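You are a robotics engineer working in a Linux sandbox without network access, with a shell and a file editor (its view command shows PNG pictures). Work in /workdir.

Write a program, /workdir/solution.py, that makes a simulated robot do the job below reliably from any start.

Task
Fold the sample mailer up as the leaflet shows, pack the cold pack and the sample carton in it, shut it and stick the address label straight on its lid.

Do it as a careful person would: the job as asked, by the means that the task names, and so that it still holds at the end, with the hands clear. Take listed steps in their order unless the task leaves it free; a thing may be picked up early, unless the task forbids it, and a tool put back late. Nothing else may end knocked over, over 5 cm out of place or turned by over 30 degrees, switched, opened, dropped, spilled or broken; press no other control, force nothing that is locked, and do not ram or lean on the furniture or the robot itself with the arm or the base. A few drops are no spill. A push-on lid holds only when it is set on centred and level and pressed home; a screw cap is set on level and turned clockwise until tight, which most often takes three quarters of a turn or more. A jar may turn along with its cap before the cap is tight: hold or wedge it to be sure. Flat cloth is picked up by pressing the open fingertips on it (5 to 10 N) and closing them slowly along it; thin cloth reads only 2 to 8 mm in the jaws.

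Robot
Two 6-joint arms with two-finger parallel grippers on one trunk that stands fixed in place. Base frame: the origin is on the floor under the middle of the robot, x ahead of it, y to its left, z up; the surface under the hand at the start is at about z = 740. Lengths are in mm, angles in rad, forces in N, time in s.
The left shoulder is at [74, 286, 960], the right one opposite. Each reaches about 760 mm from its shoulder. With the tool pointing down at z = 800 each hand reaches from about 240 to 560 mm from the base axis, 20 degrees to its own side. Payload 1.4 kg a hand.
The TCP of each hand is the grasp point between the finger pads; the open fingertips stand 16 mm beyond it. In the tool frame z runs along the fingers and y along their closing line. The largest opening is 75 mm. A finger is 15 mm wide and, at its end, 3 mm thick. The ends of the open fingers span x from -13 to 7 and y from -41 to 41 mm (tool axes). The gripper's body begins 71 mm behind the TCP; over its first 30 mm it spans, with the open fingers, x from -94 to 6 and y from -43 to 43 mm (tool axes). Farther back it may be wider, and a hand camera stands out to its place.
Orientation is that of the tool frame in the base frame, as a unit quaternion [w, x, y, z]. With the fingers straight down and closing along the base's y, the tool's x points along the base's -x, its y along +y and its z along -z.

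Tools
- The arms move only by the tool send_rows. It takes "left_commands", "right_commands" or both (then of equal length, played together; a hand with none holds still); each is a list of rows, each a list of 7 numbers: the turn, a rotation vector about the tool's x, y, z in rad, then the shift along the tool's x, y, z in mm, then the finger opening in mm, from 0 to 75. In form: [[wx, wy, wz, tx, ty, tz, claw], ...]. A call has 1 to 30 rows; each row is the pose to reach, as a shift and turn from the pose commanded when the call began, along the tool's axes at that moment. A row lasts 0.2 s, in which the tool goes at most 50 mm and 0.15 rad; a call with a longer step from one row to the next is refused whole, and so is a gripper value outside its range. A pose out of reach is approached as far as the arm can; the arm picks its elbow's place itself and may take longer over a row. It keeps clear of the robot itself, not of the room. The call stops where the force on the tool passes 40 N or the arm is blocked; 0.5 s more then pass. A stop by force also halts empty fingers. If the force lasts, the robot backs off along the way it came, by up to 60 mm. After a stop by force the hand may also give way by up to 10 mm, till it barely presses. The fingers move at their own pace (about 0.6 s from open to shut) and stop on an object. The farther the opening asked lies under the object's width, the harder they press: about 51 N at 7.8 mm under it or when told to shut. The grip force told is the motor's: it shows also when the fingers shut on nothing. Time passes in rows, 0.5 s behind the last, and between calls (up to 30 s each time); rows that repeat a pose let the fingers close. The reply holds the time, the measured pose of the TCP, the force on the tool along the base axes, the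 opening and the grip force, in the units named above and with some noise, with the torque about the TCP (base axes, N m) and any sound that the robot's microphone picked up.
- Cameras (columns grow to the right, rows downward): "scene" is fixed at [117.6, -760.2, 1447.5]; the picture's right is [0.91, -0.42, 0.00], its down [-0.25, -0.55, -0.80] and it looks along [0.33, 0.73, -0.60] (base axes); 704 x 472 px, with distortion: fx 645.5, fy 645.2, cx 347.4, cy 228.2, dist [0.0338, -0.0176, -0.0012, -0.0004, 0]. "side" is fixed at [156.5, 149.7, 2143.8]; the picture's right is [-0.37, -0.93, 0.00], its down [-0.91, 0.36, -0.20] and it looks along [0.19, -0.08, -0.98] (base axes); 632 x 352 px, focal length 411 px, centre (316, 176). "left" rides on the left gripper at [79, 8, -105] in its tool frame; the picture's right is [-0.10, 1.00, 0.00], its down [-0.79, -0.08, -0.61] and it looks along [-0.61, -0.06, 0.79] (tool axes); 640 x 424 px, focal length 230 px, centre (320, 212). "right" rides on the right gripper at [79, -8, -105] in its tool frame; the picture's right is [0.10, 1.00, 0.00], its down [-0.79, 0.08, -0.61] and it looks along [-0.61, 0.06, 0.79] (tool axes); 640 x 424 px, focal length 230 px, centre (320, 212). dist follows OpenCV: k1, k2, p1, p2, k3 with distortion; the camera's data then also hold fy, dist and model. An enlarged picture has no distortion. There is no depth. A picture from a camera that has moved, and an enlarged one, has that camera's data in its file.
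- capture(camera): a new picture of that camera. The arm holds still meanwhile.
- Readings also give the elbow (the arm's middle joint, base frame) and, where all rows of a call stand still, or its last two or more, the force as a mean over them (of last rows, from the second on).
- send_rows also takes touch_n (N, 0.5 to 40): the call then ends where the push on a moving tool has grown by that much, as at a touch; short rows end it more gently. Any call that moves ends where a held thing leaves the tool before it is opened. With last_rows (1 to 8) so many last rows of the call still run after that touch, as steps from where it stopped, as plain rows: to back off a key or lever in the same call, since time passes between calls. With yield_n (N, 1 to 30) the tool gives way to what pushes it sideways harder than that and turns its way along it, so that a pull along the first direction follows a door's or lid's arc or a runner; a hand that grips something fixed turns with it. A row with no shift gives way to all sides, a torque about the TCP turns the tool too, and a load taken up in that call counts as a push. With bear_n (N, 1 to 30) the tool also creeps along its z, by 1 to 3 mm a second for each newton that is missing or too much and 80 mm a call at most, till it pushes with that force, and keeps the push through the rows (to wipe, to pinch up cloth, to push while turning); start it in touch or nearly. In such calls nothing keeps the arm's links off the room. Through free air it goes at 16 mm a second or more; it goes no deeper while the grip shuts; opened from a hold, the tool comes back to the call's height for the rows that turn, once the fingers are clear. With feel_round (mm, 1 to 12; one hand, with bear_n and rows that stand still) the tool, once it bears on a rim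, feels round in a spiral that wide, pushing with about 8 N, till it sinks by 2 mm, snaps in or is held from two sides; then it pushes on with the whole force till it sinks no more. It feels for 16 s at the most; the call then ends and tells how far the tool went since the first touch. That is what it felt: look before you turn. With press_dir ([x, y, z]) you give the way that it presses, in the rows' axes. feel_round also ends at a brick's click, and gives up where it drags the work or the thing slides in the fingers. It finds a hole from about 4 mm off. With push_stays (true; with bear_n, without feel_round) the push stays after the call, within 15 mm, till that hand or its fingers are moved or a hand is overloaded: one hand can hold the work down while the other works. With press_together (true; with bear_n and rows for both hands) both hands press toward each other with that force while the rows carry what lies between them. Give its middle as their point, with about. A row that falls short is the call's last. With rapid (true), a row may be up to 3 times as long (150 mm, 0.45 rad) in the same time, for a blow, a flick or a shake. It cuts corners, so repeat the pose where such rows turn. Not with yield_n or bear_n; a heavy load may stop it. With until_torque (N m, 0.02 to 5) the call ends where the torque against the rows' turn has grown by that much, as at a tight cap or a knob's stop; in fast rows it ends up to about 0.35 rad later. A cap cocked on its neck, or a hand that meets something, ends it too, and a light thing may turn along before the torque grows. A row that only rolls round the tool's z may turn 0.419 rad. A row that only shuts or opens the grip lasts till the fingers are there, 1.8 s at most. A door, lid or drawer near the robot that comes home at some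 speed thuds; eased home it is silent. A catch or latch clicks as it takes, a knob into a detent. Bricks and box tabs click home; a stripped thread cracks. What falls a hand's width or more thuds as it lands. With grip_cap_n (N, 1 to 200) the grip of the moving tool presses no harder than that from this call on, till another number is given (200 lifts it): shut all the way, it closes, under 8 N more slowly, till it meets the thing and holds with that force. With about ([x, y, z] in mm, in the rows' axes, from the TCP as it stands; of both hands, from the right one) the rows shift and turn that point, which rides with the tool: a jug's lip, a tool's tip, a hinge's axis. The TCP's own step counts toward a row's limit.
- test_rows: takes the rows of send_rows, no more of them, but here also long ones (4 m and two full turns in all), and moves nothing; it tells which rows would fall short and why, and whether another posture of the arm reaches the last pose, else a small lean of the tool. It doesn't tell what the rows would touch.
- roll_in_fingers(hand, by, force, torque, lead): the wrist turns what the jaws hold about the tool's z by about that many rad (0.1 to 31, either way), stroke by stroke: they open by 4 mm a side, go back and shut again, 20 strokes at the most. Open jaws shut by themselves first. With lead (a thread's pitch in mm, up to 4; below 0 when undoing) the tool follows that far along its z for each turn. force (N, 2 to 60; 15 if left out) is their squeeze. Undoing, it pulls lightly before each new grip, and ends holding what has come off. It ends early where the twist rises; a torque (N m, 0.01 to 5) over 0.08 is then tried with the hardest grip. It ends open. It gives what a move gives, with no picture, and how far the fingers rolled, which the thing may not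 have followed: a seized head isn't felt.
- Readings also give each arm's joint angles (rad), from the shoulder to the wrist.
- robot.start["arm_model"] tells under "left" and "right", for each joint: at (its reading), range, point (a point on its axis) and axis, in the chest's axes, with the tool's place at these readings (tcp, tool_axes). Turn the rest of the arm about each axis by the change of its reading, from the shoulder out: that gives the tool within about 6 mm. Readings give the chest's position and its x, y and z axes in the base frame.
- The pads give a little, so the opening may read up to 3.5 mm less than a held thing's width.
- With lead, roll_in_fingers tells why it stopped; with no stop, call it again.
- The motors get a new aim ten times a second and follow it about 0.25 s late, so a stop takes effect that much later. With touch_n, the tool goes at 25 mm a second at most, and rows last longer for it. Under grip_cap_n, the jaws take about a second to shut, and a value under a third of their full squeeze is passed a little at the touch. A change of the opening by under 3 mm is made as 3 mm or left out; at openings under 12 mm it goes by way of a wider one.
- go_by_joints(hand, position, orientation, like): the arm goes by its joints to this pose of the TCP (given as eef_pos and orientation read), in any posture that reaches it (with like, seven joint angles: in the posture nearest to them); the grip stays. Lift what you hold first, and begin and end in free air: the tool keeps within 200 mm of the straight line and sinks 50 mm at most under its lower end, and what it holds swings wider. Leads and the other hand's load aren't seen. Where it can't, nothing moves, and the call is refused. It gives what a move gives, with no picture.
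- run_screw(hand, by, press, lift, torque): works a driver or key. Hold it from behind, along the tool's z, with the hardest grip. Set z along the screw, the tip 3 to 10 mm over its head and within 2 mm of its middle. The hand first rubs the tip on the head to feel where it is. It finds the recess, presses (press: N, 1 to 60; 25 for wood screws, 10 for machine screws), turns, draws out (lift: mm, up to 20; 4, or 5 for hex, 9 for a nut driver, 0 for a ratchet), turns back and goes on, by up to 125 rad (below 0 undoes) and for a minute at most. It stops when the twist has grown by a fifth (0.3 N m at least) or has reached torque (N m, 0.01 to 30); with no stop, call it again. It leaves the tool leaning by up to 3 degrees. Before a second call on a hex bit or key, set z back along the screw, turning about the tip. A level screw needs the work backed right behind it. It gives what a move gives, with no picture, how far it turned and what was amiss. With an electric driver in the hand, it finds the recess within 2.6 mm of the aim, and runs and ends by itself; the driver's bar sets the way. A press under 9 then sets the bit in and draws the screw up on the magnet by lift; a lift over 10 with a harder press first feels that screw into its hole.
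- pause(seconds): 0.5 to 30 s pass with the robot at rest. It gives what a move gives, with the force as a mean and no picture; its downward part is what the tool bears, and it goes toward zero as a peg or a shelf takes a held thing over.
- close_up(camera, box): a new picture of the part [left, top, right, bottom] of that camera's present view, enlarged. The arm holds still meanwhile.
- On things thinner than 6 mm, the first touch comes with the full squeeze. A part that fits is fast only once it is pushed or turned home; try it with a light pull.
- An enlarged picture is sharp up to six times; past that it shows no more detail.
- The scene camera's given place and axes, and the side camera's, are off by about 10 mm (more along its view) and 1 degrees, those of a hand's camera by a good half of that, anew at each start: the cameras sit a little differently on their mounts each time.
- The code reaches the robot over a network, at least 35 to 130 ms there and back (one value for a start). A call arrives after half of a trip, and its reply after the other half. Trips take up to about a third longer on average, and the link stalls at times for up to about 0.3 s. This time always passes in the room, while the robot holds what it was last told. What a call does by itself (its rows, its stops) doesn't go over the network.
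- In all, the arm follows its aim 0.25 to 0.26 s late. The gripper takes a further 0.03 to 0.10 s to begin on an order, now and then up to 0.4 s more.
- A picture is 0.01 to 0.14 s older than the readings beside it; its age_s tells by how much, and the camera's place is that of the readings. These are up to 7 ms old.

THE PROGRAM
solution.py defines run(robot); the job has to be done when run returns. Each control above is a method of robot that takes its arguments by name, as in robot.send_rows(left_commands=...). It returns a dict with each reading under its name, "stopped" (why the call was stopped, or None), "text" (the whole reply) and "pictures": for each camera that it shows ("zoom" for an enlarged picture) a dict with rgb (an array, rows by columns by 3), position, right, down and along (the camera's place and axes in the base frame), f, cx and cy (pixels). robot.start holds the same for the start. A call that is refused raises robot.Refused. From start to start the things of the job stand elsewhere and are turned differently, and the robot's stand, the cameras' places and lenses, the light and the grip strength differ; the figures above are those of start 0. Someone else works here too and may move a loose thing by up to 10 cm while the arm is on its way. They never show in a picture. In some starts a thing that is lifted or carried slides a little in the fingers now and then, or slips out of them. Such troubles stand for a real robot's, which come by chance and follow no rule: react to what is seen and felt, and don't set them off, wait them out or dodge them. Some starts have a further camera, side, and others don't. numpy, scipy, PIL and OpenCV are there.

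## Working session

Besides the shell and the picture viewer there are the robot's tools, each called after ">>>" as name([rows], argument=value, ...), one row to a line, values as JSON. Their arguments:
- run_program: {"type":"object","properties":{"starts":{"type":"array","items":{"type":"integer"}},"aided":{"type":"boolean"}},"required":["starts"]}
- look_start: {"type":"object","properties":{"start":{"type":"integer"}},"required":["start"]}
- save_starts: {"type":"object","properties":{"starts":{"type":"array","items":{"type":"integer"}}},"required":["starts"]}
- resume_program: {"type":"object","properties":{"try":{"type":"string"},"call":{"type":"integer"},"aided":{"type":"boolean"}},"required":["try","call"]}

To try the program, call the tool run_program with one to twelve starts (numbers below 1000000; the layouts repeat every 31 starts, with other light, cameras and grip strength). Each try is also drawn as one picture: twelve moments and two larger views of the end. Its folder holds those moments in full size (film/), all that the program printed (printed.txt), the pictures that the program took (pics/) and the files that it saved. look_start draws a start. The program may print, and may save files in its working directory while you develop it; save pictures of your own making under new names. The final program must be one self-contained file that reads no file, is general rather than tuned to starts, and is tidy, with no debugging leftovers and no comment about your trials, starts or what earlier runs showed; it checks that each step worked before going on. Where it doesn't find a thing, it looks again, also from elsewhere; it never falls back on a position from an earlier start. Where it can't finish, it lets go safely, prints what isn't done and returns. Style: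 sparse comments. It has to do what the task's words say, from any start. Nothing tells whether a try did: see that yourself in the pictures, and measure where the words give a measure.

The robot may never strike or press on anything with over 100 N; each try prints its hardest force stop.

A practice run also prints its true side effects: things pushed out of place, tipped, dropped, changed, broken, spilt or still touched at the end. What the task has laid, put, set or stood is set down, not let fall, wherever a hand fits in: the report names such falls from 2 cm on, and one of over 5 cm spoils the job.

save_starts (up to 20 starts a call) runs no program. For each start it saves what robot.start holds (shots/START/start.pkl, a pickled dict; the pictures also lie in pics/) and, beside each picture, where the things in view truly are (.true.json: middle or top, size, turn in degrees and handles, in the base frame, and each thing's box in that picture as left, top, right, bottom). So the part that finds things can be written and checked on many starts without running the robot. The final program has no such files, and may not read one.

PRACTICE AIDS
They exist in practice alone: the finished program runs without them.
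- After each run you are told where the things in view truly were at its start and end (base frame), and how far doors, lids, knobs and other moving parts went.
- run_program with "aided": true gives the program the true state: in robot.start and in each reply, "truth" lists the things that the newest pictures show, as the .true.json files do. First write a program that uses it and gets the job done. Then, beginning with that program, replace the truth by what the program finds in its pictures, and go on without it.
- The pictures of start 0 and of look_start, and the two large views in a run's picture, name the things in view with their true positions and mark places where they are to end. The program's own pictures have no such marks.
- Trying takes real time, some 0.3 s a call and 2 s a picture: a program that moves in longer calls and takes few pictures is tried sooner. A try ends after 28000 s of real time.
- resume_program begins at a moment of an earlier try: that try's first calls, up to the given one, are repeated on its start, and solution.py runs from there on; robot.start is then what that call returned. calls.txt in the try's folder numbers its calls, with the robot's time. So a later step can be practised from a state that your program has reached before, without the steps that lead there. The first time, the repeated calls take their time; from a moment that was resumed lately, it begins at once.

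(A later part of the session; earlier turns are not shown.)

```bash
cd /workdir && cat src/e_box.py src/g_bench.py dev/harness.py dev/build.py
```

```text
# ---------------------------------------------------------------- the mailer

def mirrored(points, s):
    return np.array([(s * x, y) for x, y in points], float)


def whole(half):
    return np.array(half + [(-x, y) for x, y in half[::-1]], float)


EAR = [(85, 62), (136, 62), (140.4, 65.8), (140.4, 103.5), (115.1, 117.4), (85, 119.4)]
WING = [(76.7, 123.5), (86, 125.3), (94, 128.7), (104, 135.7), (114.2, 146.2), (123.8, 159.3), (131.8, 172.4),
        (131.8, 210.2), (76.7, 230)]
INNER = [(158.1, -56), (220.1, -52.8), (220.1, 52.8), (158.1, 56)]

# Each panel: its parent, a point of its crease, the way from the crease into it, its outline. All as they lie flat.
PANELS = {
    "floor": (None, (0, 0), (1, 0), rectangle(-88.2, 88.2, -59, 59)),
    "front": ("floor", (0, -59), (0, -1), whole([(86.3, -59), (86.3, -121.3)] + HALF[4:0:-1])),
    "back": ("floor", (0, 59), (0, 1), rectangle(-86.3, 86.3, 59, 122.2)),
    "lid": ("back", (0, 122.2), (0, 1), rectangle(-78, 78, 122.2, 236.8)),
    "tuck": ("lid", (0, 236.8), (0, 1), whole([(73, 236.8)] + HALF[-5:])),
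}
for hand_name, sign in (("left", -1), ("right", 1)):
    PANELS.update({
        hand_name + " front ear": ("front", (85 * sign, 0), (sign, 0), mirrored(EAR, sign) * (1, -1)),
        hand_name + " back ear": ("back", (85 * sign, 0), (sign, 0), mirrored(EAR, sign)),
        hand_name + " outer": ("floor", (88.2 * sign, 0), (sign, 0), mirrored(rectangle(88.2, 151.4, -60.3, 60.3), sign)),
        hand_name + " top": (hand_name + " outer", (151.4 * sign, 0), (sign, 0), mirrored(rectangle(151.4, 158.1, -56, 56), sign)),
        hand_name + " inner": (hand_name + " top", (158.1 * sign, 0), (sign, 0), mirrored(INNER, sign)),
        hand_name + " wing": ("lid", (76.7 * sign, 0), (sign, 0), mirrored(WING, sign)),
    })


def frame(panel, angles):
    """Where a panel's flat coordinates go, in the mailer's frame, with the creases at these angles."""
    parent, (x, y), (dx, dy), _ = PANELS[panel]
    if parent is None:
        return np.eye(4)
    R, P = rot(np.radians(angles.get(panel, 0)) * vec(dy, -dx, 0)), vec(x, y, CARD / 2)
    return frame(parent, angles) @ pose(R, P - R @ P)


def spot(panel, angles, x, y, z=CARD / 2):
    return tf(frame(panel, angles), (x, y, z))


def tool(point, heading=90.0, tilt=0.0, roll=0.0, lean=0.0):
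    """A tip pose in the mailer's frame, for the left hand.

    The fingers tilt so that they point toward heading, and lean to its left. With no roll the jaws close across that
    heading and the camera is underneath; roll turns the hand counterclockwise as seen from above.
    """
    return pose(rz(heading) @ ry(-tilt) @ rx(lean) @ rz(roll) @ DOWN, point)


def for_hand(hand, T):
    """The left hand's pose, or its mirror image for the right hand."""
    return T if hand == "left" else np.diag([-1.0, 1, 1, 1]) @ T @ np.diag([1.0, -1, 1, 1])


def hull(gap):
    """Points on the hand, in the tip frame."""
    points = [(x, s * (gap / 2 + thick), -d) for d in range(0, 88, 8) for s in (-1, 1) for thick in (0, 3 + 0.2 * d)
              for x in np.linspace(7, -13 - 0.75 * max(0, d - 25), 2 + d // 25)]
    points += [(x, y, z) for x in np.linspace(-94, 6, 5) for y in np.linspace(-52, 52, 5) for z in (-87, -117)]
    points += [(35 * np.cos(a) - 44, 35 * np.sin(a), z) for a in np.arange(8) * np.pi / 4 for z in range(-130, -231, -25)]
    points += [(x, 0, -125) for x in (20, 40)] + [(79 + x, y, z - 121) for x in (-16, 16) for y in (-20, 20) for z in (-16, 12)]
    return np.array(points, float)


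# ---------------------------------------------------------------- working on the mailer

UP = vec(0, 0, 1)
# N mm a degree that the creases take while they spring.
STIFF = {"front": 5.5, "back": 5.5, "lid": 4.7, "tuck": 4.4, "ear": 1.7, "outer": 3.5, "top": 3.5, "inner": 3.5, "wing": 3.2}
FINGER = np.array([(x, s * (3 + 0.2 * d), -d) for d in range(0, 50, 2) for s in (-1, 1) for x in (7, 0, -8 - 0.2 * d)], float)


def other(hand):
    return HANDS[hand == "left"]


def raised(T, height):
    return shift(0, 0, height) @ T


def backed(T, distance):
    return T @ shift(0, 0, -distance)


def against(panel, angles, x, y, *attitude):
    """The pose in which the shut fingers touch the panel's outer face at this place."""
    T = tool(spot(panel, angles, x, y, 0), *attitude)
    F = frame(panel, angles)
    points, outline = tf(inv(F) @ T, FINGER), PANELS[panel][3].astype(np.float32)
    depth = max([z for x, y, z in points if cv2.pointPolygonTest(outline, (x, y), False) >= 0], default=0)
    return shift(*(-depth * F[:3, 2])) @ T


class Bench:
    """Moves given in the mailer's frame for the left hand; the right hand makes their mirror image."""

    def __init__(self, rig, M):
        self.rig, self.M, self.angles = rig, M, {}

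    def moment(self, panel, angle):
        return STIFF[panel.split()[-1]] * max(0, min(angle - self.angles.get(panel, 0), 0.443 * angle + 5))

    def bent(self, panel, angle):
        """Notes the set that a crease keeps after being bent this far."""
        self.angles[panel] = max(self.angles.get(panel, 0), 0.557 * (angle - 9))

    def axes(self, hand):
        return self.M[:3, :3] * (SIDE[hand], 1, 1)

    def do(self, free=False, brace=None, options=None, **paths):
        return self.rig.follow(free, brace, options=options or {}, **{hand: [
            (None if T is None else self.M @ for_hand(hand, T), step, self.axes(hand) @ force, claw, hold)
            for T, step, force, claw, hold in legs] for hand, legs in paths.items()})

    def tip(self, hand):
        return for_hand(hand, inv(self.M) @ self.rig.tip(hand))

    def goal(self, hand):
        return for_hand(hand, inv(self.M) @ self.rig.arms[hand].goal)

    def press(self, T, force=20):
        """Legs that set the shut fingers down at T and bear on it."""
        return [to(raised(T, 12), 20, claw=0), to(T, 4), to(force=-force / 2 * UP), to(force=-force * UP, hold=1)]

    def ease(self, hand):
        """Legs that take the push off."""
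        return [to(force=self.axes(hand).T @ self.rig.arms[hand].force * 0.4), to()]

    def sweep(self, hand, stages, extra=(0, 0, 0), step=5, braced=True):
        """Follows stages of (pose, panel axes, push in those axes), adding what the push falls short."""
        for stage in stages:
            self.do(brace=other(hand) if braced else None, **{hand: [to(T, step, R @ np.add(push, extra)) for T, R, push in stage]})
            _, R, push = stage[-1]
            short = R.T @ self.axes(hand).T @ self.rig.arms[hand].shortfall()
            trace(self, hand, R, np.add(push, extra))
            extra = np.clip(extra + 0.8 * short, (-2, -2, -0.6 * push[2]), (2, 2, 2 + 0.6 * push[2]))
        return extra

# ---- development harness
import pickle,base64,zlib,time,sys
np.set_printoptions(precision=1,suppress=True,linewidth=200)
class Counted:
    def __init__(s,robot,n=0): s._r=robot;s.n=n;s.start=robot.start;s.Refused=robot.Refused;s.truth={};s.log=[];s.last=None
    def __getattr__(s,k):
        def f(**a):
            s.n+=1;r=getattr(s._r,k)(**a)
            if r.get('pictures'):
                s.last={t['name'].replace('sample mailer ',''):t for t in r.get('truth') or []};s.truth.update(s.last)
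            x=[l for l in r['text'].split('\n') if not l.startswith(('left_','right_','chest','t:','left joints','right joints','stopped','stops so far')) and 'f, cx and cy' not in l and l]
            if x and k in('send_rows','pause','go_by_joints'): print('  [%d]'%s.n,x)
            return r
        return f
class Pk(pickle.Pickler):
    def persistent_id(s,o):
        if isinstance(o,Counted): return 'robot'
        if isinstance(o,type) and o.__name__ in globals() and globals()[o.__name__] is o: return 'cls:'+o.__name__
def checkpoint(name,robot,state):
    with open(f'ck_{name}.pkl','wb') as f: Pk(f).dump((robot.n,state))
    print('CK',name,robot.n,'%.0fs'%(time.time()-T0))
def restore(robot):
    import io
    R=Counted(robot)
    class U(pickle.Unpickler):
        def persistent_load(s,p): return R if p=='robot' else globals()[p[4:]]
    R.n,state=U(io.BytesIO(zlib.decompress(base64.b64decode(STATE)))).load()
    return R,state
T0=time.time()
SHORT={'front wall':'FW','back wall':'BW','left front ear':'LFE','right front ear':'RFE','left back ear':'LBE','right back ear':'RBE','left outer wall':'LO','left wall top':'LT','left inner wall':'LI','right outer wall':'RO','right wall top':'RT','right inner wall':'RI','lid':'LID','left lid wing':'LW','right lid wing':'RW','tuck flap':'TK'}
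def tell(robot,tag=''):
    t=robot.last or {};m=t.get('sample mailer')
    print(tag,(m['centre'],m['yaw'],m['tilt']) if m else '',' '.join(f"{v}={t[k]['now']:.0f}" for k,v in SHORT.items() if k in t))
VIEWS=[]
def keep(view,tag):
    cv2.imwrite(f'v{len(VIEWS):02d}_{tag}.jpg',view.rgb[:,:,::-1],[1,95]);VIEWS.append(tag)
def peek(rig,X,tag,size=170,cam='scene'):
    v=rig.fixed[cam];u=v.project(X);r=size*v.focal[0]/np.linalg.norm(v.pose[:3,3]-X);h,w=v.rgb.shape[:2]
    z=rig.look(cam,[int(max(0,u[0]-r*w/h)),int(max(0,u[1]-r)),int(min(w,u[0]+r*w/h)),int(min(h,u[1]+r))]);keep(z,tag);tell(rig.robot,tag);return z
def where(rig,M,h,tag=''):
    a=rig.arms[h];print(' ',tag,h,'goal',tf(inv(M),a.goal[:3,3]),'is',tf(inv(M),a.true()[:3,3]),'F',M[:3,:3].T@rig.reply[h+'_wrist_force'],'gap',a.gap)
def tipcam(rig,h,tag,r=40):
    c=View.pixels(type('V',(),dict(focal=vec(230.1,230.1),centre=vec(320,212),dist=None))(),tf(inv(rig.arms[h].mount),(0,0,0)))
    z=rig.look(h,[int(c[0]-1.5*r),int(c[1]-r),int(c[0]+1.5*r),int(c[1]+r)]);keep(z,tag);tell(rig.robot,tag);return z
def ang(rig,*names):
    inv_={v:k for k,v in SHORT.items()};t=truth_now(rig,need=[inv_[n] for n in names])
    return ' '.join(f"{n}={t[inv_[n]]['now']:.0f}" if inv_[n] in t else n+'=?' for n in names)
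def trueM(robot):
    m=robot.truth['sample mailer'];return flat(*m['centre'][:2],m['yaw'])
NAMES=[]
def trace(b,h,R,F):
    g,t=b.goal(h),b.tip(h)
    print('  at',g[:3,3].round(),'lag',(R.T@(g-t)[:3,3]).round(),'F',F,ang(b.rig,*NAMES) if NAMES else '')
def pk(b,tag,P=(0,0,50),size=150,cam='scene'): return peek(b.rig,tf(b.M,P),tag,size,cam)
def wh(b,h,tag=''): print(' ',tag,h,'goal',b.goal(h)[:3,3],'is',b.tip(h)[:3,3],'F',b.axes(h).T@b.rig.reply[h+'_wrist_force'],'gap',b.rig.arms[h].gap)
def clear(b,angles,skip=(),tag=''):
    if not globals().get('DRY'): return
    out=[]
    for h in HANDS:
        H=hull(b.rig.arms[h].claw);P=tf(inv(b.M)@b.rig.arms[h].goal,H[H[:,2]<-28]);ds={}
        for p in PANELS:
            if p in skip: continue
            Q=tf(inv(frame(p,angles)),P);poly=PANELS[p][3].astype(np.float32)
            ds[p]=np.hypot([max(0,-cv2.pointPolygonTest(poly,(x,y),True)) for x,y,_ in Q],Q[:,2]-CARD/2).min()
        out+=[h[0]+': '+' '.join(f'{p}={ds[p]:.0f}' for p in sorted(ds,key=ds.get)[:2])]
    sys.stdout.write(f'clear {tag} {out}\n')
LONG={'front wall':'front','back wall':'back','lid':'lid','tuck flap':'tuck'}
for _h in HANDS: LONG.update({_h+' front ear':_h+' front ear',_h+' back ear':_h+' back ear',_h+' outer wall':_h+' outer',_h+' wall top':_h+' top',_h+' inner wall':_h+' inner',_h+' lid wing':_h+' wing'})
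def truth_now(rig,need=('sample mailer','back wall')):
    t={}
    for c in ('side','scene'):
        if c in rig.fixed: rig.look(c);t.update(rig.robot.last)
        if all(n in t for n in need): return t
    for n in need:
        if n not in t and n in rig.robot.truth or n in('back wall','lid') and n not in t:
            m=rig.robot.truth.get(n) or rig.robot.truth['sample mailer'];v=rig.fixed['scene'];u=v.project(vec(*m['centre'])+(0 if n in rig.robot.truth else vec(70,0,40)))
            rig.look('scene',[int(u[0]-15),int(u[1]-10),int(u[0]+15),int(u[1]+10)]);t.update(rig.robot.last)
    return t
def true_state(t):
    A={LONG[k]:v['now'] for k,v in t.items() if k in LONG};m=t['sample mailer'];M=flat(*m['centre'][:2],m['yaw'])
    P=[vec(0,0,0)];Q=[vec(*m['centre'])]
    for k,v in t.items():
        p=LONG.get(k,'')
        if p.endswith('outer'): P.append(vec(PANELS[p][1][0],0,0));Q.append(v['pivot'])
        if p in('front','back'): P.append(vec(0,PANELS[p][1][1],0));Q.append(v['pivot'])
        if p.endswith('inner') and p.replace('inner','outer') in A and p.replace('inner','top') in A: P.append(spot(p,A,PANELS[p][1][0],0));Q.append(v['pivot'])
    P,Q=np.array(P,float),np.array(Q,float)
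    x=least_squares(lambda x:np.r_[(tf(flat(*x),P)-Q)[:,:2].ravel(),wrap(x[2]-m['yaw'])],[*m['centre'][:2],m['yaw']]).x
    return flat(*x),A
def anchor(b):
    if globals().get('DRY'): b.off=np.eye(4);return
    b.off=b.M@inv(true_state(truth_now(b.rig))[0]);print('offset',b.off[:2,3],yaw_of(b.off))
def relocate(b,tag=''):
    if globals().get('DRY'): return
    M,A=true_state(truth_now(b.rig));old=b.M;b.M=b.off@M;b.angles.update(A);D=inv(old)@b.M
    print('reloc',tag,D[:2,3],'%.1f'%yaw_of(D),' '.join(f'{SHORT[k]}={A[v]:.0f}' for k,v in LONG.items() if v in A and abs(A[v])>1.5))
def side(b,hand,tag=''):
    if globals().get('DRY'): return
    N=[hand+k for k in(' outer wall',' wall top',' inner wall')];t=truth_now(b.rig,N);o,p,i=[t.get(k,{}).get('now',np.nan) for k in N]
    X=spot('left inner',{'left outer':o,'left top':p,'left inner':i},-222,30)
    print(' ',tag,'O %.1f T %.1f I %.1f tab x %.1f z %.1f'%(o,p,i,X[0],X[2]),'FW',t.get('front wall',{}).get('now'),'BW',t.get('back wall',{}).get('now'),'tip',b.tip(hand)[:3,3],'Fz %.0f grip %.0f gap %.1f'%(b.rig.reply[hand+'_wrist_force'][2],b.rig.reply[hand+'_gripper_force'],b.rig.arms[hand].gap))
import sys,glob,base64,zlib
# build.py experiment.py [checkpoint.pkl]
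s=''.join(open(f).read() for f in sorted(glob.glob('/workdir/src/?_*.py')))
if len(sys.argv)>1:
    s+=open('/workdir/dev/harness.py').read()
    s+='STATE=%r\n'%(base64.b64encode(zlib.compress(open(sys.argv[2],'rb').read())).decode() if len(sys.argv)>2 else None)
    s+=open('/workdir/dev/common.py').read()+open(sys.argv[1]).read()
compile(s,'solution.py','exec');open('/workdir/solution.py','w').write(s)
```

```bash
cd /workdir && cat dev/common.py dev/e33.py
```

```text
def about(point,R): return shift(*point)@pose(R)@shift(*-vec(*point))
def hinged(y,k): return about((0,y,0),rx(k))
def hold(b,hand,H,force):
    g=b.goal(hand)
    if g[2,3]<30: b.do(**{hand:b.ease(hand)+[to(raised(g,25),12)]})
    b.do(free=True,**{hand:[to(raised(H,45),0,claw=0)]});b.do(**{hand:b.press(H,force)})
def lift_ear(b,hand,wall,end=36):
    ear='left %s ear'%wall;y=84*(1 if wall=='back' else -1)
    P=lambda k,out=0,up=0:raised(tool(spot(ear,{ear:k},-140.4-out,y,0),0,8,90),up)
    F=lambda k:6*frame(ear,{ear:k})[:3,0];D=-2.5*UP
    b.do(free=True,**{hand:[to(P(0,16,90),0,claw=0),to(P(0,16,15),20),to(P(0,16,-1),5),to(force=D)]})
    b.do(brace=other(hand),**{hand:[to(P(0,2,-1),4,D+(2.5,0,0)),to(force=D+(4.5,0,0)),to(force=F(0)+D/2,hold=1),to(force=F(0))]+[to(P(k,2),3,F(k)) for k in np.linspace(9,end,4)]})
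    wh(b,hand,'walk '+ang(b.rig,*NAMES))
    b.do(brace=other(hand),**{hand:[to(P(end,8),8),to(P(end,22),10),to(P(end/2,28),20)]});print('  rest',ang(b.rig,*NAMES))
def lever_back(b):
    ear='left back ear';G=lambda k:frame(ear,{ear:32,'back':k})@tool((-99,92,CARD/2),-5,90,90)
    Rk=lambda k:frame('back',{'back':k})[:3,:3]
    hold(b,'right',tool((-50,-28,CARD),18,52,-60),20)
    W=lambda k:(G(k),Rk(k),(0,0,0.8*b.moment('back',k)/34))
    b.sweep('left',[[W(15),W(30)],[W(44)]],step=3)
    b.bent('back',44);k=b.angles['back']
    b.do(brace='right',left=[to(G(k),4),to(claw=24,hold=2),to(backed(G(k),50),10)]);relocate(b,'lever')
def sweep_back(b,end=158,first=True):
    rig=b.rig;A=lambda k:{'back':k};Rk=lambda k:frame('back',A(k))[:3,:3]
    def W(k,t=None):
        py=np.interp(k,(55,114),(122,118));e=np.interp(k,(114,158),(25,37))
        t=np.interp(k,(45,80,124,140,158),(0,.3,.35,.3,.15)) if t is None else t
        f=(b.moment('back',k)+35*np.cos(np.radians(k))+56*max(0,k-135))/(py-59)
        return (against('back' if py<122 else 'lid',A(k),-55,py,5,90-e,90),Rk(k),(0,-t*f,f))
    back=lambda *ks:[to(T,10,R@F) for T,R,F in[W(k,.2) for k in ks]]
    if first:
        S=lambda px,z:tool((px,122,z),5,63,90)
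        b.do(free=True,left=[to(S(-175,30),20,claw=0),to(S(-150,4),10),to(S(-115,4),8)])
        b.do(left=[to(S(-85,4),6,(1,0,.3)),to(S(-60,7),5,(1.5,0,1))]);wh(b,'left',ang(rig,*NAMES))
        e=b.sweep('left',[[W(35)],[W(45),W(55)],[W(68),W(80)],[W(92),W(104)],[W(114),W(124)],[W(129)]]);wh(b,'right')
        b.bent('back',129)
        b.do(brace='right',left=back(115,100,85,72)+[to(W(55)[0],8)]);relocate(b,'first')
        checkpoint('first',rig.robot,(rig,b))
    hold(b,'right',tool((-146,-20,CARD),0,42,90),26)
    e=b.sweep('left',[[W(70),W(85)],[W(100),W(112)],[W(124),W(134)],[W(143),W(150)],[W(end-4)],[W(end)],[W(end)]],(0,0,0));wh(b,'right');clear(b,{'back':end,'front':35});pk(b,'flat')
    b.bent('back',end)
    b.do(brace='right',left=back(146,134,120,106,92)+[to(W(65)[0],10),to(shift(-120,0,0)@W(65)[0],20),to(shift(-140,0,80)@W(65)[0],30,hold=2)])
    b.do(right=b.ease('right')+[to(raised(b.goal('right'),80),20)])
def take_front(b,hand):
    k=b.angles['front'];P=tool((-52,-59,26),0,36,0);Q=lambda k:hinged(-59,90-k)@P
    A=pose(Q(68)[:3,:3],spot('front',{'front':k},-52,-59-29,CARD));A=A@shift(0,18*np.sign(-A[1,1]),0)
    b.do(free=True,**{hand:[to(backed(A,80),0,claw=38),to(backed(A,40),15),to(A,8)]})
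    b.do(**{hand:[to(Q(68),4,(0,0,-4),claw=0,hold=4),to(Q(91),4,(0,0,-6),hold=2)]});relocate(b,'up')
def centre(b,hand,goal):
    rig=b.rig;T=for_hand(hand,inv(b.M)@goal@inv(b.M)@pose(rig.arms[hand].goal[:3,:3],rig.tip(hand)[:3,3]))
    b.do(**{hand:[to(force=(0,0,-1)),to(T,6,(0,0,-1)),to(force=(0,0,-12),hold=1)]});b.M=goal;relocate(b,'centred');wh(b,hand)
def fold_ear(b,hand,wall,end=168):
    ear='left %s ear'%wall;s=1 if wall=='back' else -1
    walls={w:b.angles[w] for w in('front','back')}
    def W(k):
        A={**walls,ear:k};att=(np.interp(k,(0,90,165),(0,30,45)),55,75) if s>0 else (np.interp(k,(0,90,165),(-10,15,6)),45,85)
        y=np.interp(k,(90,140),(72,66)) if s>0 else -76
        return against(ear,A,-127,y,*att),frame(ear,A)[:3,:3],(0.2*b.moment('ear',k)/42,0,b.moment('ear',k)/42)
    T=W(-22+min(0,b.angles.get(ear,0)))[0]
    b.do(free=True,**{hand:[to(raised(backed(T,60),30),0,claw=0),to(backed(T,40),20),to(T,10)]})
    b.sweep(hand,[[W(0),W(20),W(40)],[W(60),W(80),W(100)],[W(120),W(140)],[W(155),W(end)]],step=8);pk(b,wall+'ear',(-60,0,40),110);clear(b,{**walls,ear:end},skip=(ear,))
    b.do(brace=other(hand),**{hand:[to(W(k)[0],12,W(k)[1]@W(k)[2]*f) for k,f in((145,.4),(120,.2),(95,0),(70,0))]+[to(raised(backed(W(70)[0],50),30),20)]})
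def tip_side(b,hand,end=45):
    """the holder presses the far side wall against the table"""
    G=b.goal(hand);R=lambda k:about((88.2,0,0),ry(k))@G
    b.do(**{hand:[to(force=(0,0,-4))]+[to(R(k),12,(0,0,-3)) for k in(end/2,end)]+[to(force=(0,0,-3),hold=1),to(R(end/2),12,(0,0,-3)),to(G,12,(0,0,-3)),to(force=(0,0,-12),hold=1)]})
def roll_in(b,hand,y=-12,lean=16):
    def W(t1,t2,tilt,gap,s=25,pull=0.0):
        A={'left outer':t1,'left top':t2/2,'left inner':t2/2};F=frame('left inner',A)
        T=against('left inner',A,-158.1-s,y,0,tilt,90,lean) if t1+t2<190 else tool(spot('left inner',A,-158.1-s,y,0),0,tilt,90,lean)
        d=T[:3,1]*np.sign(T[0,1]);f=max(b.moment('top',t2/2)/(s+3),b.moment('outer',t1)/(s+3+63*max(0,np.cos(np.radians(t2))))*(t2<30))
        return shift(*(-gap/2*d))@T,F[:3,:3],(-pull*f,0,f)
    k=b.angles['left outer'];T=tool((-205,y,8),0,45,90,lean)
    b.do(free=True,**{hand:[to(shift(-50,0,50)@T,0,claw=0),to(shift(-25,0,0)@T,12),to(T,8)]})
    b.sweep(hand,[[W(35,6,45,0,40),W(50,14,45,0,30)],[W(65,24,44,0),W(80,40,40,0)]],step=8)
    T,R,F=W(80,40,40,44);b.do(**{hand:[to(between(b.goal(hand),T,(i+1)/4),8,R@F,claw=11*(i+1)) for i in range(4)]})
    b.sweep(hand,[[W(88,62,34,44,pull=.2),W(90,90,26,44,pull=.3)],[W(90,110,20,44,28,pull=.2),W(90,128,14,44,32)]],step=7)
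    checkpoint('down',b.rig.robot,(b.rig,b))
    E=tool((-84.8,y,26),0,0,90,lean)
    b.do(options={'grip_cap_n':10},**{hand:[to(between(b.goal(hand),E,.5),3,(0,0,-3),claw=26),to(E,3,(0,0,-4),claw=0,hold=8)]});wh(b,hand,ang(b.rig,*NAMES))
    b.do(**{hand:[to(force=(0,0,-10),hold=4)]});wh(b,hand,ang(b.rig,*NAMES))
    b.do(options={'grip_cap_n':25},**{hand:[to(force=(0,0,-14),hold=6)]});wh(b,hand,ang(b.rig,*NAMES))
    b.do(options={'grip_cap_n':200},**{hand:[to(force=(0,0,-6)),to(),to(claw=30,hold=2),to(backed(E,70),15)]});pk(b,'done',(-80,0,50),110)
def right_back(b,hand):
    W=lambda k:against('back',{'back':k},-62,112,0,58,90)
    k=b.angles['back']
    b.do(free=True,**{hand:[to(shift(-120,-100,80)@W(k-15),0,claw=0),to(shift(-110,0,10)@W(k-15),25),to(W(k-15),10)]})
    b.do(brace=other(hand),**{hand:[to(W(80),5,(0,-1,0)),to(W(94),5,(0,-4,0),hold=2)]});wh(b,hand,ang(b.rig,'BW'))
    b.do(brace=other(hand),**{hand:[to(W(86),3),to(W(66),6),to(shift(-110,0,10)@W(66),15),to(shift(-150,-80,80)@W(66),25)]})
def pinch_ears(b,hand):
    P=lambda z,y=11:tool((-85,y,z),0,0,90,35);o=other(hand)
    b.do(**{o:[to(hinged(-59,3)@b.goal(o),3,(0,0,-10))]})
    b.do(free=True,**{hand:[to(backed(P(18),110),0,claw=34),to(backed(P(18),50),15),to(P(14),6)]})
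    b.do(**{hand:[to(P(5),3),to(force=(0,0,-4),hold=1)]});floor=b.tip(hand)[2,3]
    k=float(ang(b.rig,'BW')[3:]);rise=max(0,87.5-k)
    b.do(**{hand:[to(P(floor),3),to(P(floor+rise,11+.25*rise),3,hold=1)]});b.rig.settle(hand,within=.7);wh(b,hand,'floor %.1f BW %.0f'%(floor,k))
    b.do(options={'grip_cap_n':5},**{hand:[to(claw=0,hold=12)]});wh(b,hand,ang(b.rig,'FW','BW'))
    b.do(**{hand:[to(P(floor),2,(0,0,-7),hold=1),to(force=(0,0,-11),hold=1)]});wh(b,hand,ang(b.rig,'FW','BW'))
    b.do(options={'grip_cap_n':200},**{hand:[to(force=(0,0,-11),hold=5)]});wh(b,hand,ang(b.rig,'FW','BW'))
def let_go(b,hand,claw=30,far=75):
    b.do(**{hand:b.ease(hand)+[to(claw=claw,hold=3),to(backed(b.goal(hand),far),12)]})
def roll_side(b,hand,y=-12,lean=19):
    o=other(hand);N=[hand[0].upper()+k for k in 'OTI']
    def W(t1,t2,tilt,gap,s=25,pull=0.0):
        A={'left outer':t1,'left top':t2/2,'left inner':t2/2};F=frame('left inner',A)
        T=against('left inner',A,-158.1-s,y,0,tilt,90,lean) if t1+t2<190 else tool(spot('left inner',A,-158.1-s,y,0),0,tilt,90,lean)
        d=T[:3,1]*np.sign(T[0,1]);f=max(b.moment('top',t2/2)/(s+3),b.moment('outer',t1)/(s+3+63*max(0,np.cos(np.radians(t2))))*(t2<30))
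        return shift(*(-gap/2*d))@T,F[:3,:3],(-pull*f,0,f)
    G=b.goal(o);T=tool((-195,y,6),0,50,90,lean);NAMES[:]=N
    b.do(**{o:[to(force=(0,0,-4)),to(about((-88,0,0),ry(-8))@G,5,hold=1)]});pk(b,'lifted')
    b.do(free=True,**{hand:[to(shift(-80,0,50)@T,0,claw=0),to(shift(-50,0,0)@T,12),to(T,8)]})
    b.do(**{o:[to(G,5),to(force=(0,0,-12),hold=1)]});relocate(b,'set')
    b.sweep(hand,[[W(20,3,48,0,40),W(35,6,45,0,40),W(50,14,45,0,30)],[W(65,24,44,0),W(80,40,40,0)]],step=8)
    T,R,F=W(80,40,40,44);b.do(**{hand:[to(between(b.goal(hand),T,(i+1)/4),8,R@F,claw=11*(i+1)) for i in range(4)]})
    b.sweep(hand,[[W(88,62,34,44,pull=.2),W(90,90,26,44,pull=.3)],[W(90,110,20,44,28,pull=.2),W(90,128,14,44,32)]],step=7)
    P=lambda gap,z,tilt=0:tool((-89.8+gap/2,y,z),0,tilt,90,lean)
    b.do(**{hand:[to(P(44,28,6),4,(0,0,-3)),to(P(44,18),4,(0,0,-2),hold=1)]});side(b,hand,'deep')
    for i in range(3):
        if b.do(**{hand:[to(P(c,18),3,claw=c) for c in (36,28,20) if c<b.rig.arms[hand].gap]+[to(P(9.4,18),3,claw=0,hold=4)]}): break
    return seat(b,hand,y,lean)
def seat(b,hand,y=-12,lean=19):
    P=lambda z:tool((-85.1,y,z),0,0,90,lean)
    for i in range(4):
        side(b,hand,'shut')
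        b.do(options={'grip_cap_n':7},**{hand:[to(claw=0,hold=7)]});heard=b.rig.reply.get('heard','')
        b.do(**{hand:[to(P(12),2,(0,0,-12),hold=1),to(P(6),2,(0,0,-14),hold=2)]});heard+=b.rig.reply.get('heard','');side(b,hand,'dragged')
        if 'click' in heard or globals().get('DRY'): break
        b.do(options={'grip_cap_n':200},**{hand:[to(force=(0,0,-3)),to(claw=17,hold=3),to(P(22),4,hold=1)]});side(b,hand,'open')
        b.do(**{hand:[to(claw=0,hold=5)]})
    b.do(options={'grip_cap_n':200},**{hand:[to(force=(0,0,-10),claw=0,hold=4)]})
def press_top(b,hand):
    T=tool((-82.5,-2,67),0,0,0,12)
    b.do(free=True,**{hand:[to(raised(T,20),15,claw=0),to(raised(T,8),8),to(T,3)]})
    b.do(**{hand:[to(force=(0,0,-8)),to(force=(0,0,-18)),to(force=(0,0,-25),hold=3)]});side(b,hand,'press')
    b.do(**{hand:b.ease(hand)+[to(raised(T,30),10),to(tool((-200,-30,150),0,10,60,10),30)]});side(b,hand,'off')
def run(robot):
    robot,(rig,b)=restore(robot)
    roll_side(b,'left');checkpoint('left',robot,(rig,b))
    let_go(b,'right',24,110);relocate(b,'swapped');checkpoint('swap',robot,(rig,b))
    roll_side(b,'right');let_go(b,'right');b.do(right=[to(tool((-200,-30,150),0,10,60,10),30)]);let_go(b,'left');relocate(b,'free')
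    press_top(b,'left');press_top(b,'right');relocate(b,'pressed');pk(b,'box');checkpoint('box',robot,(rig,b))
```

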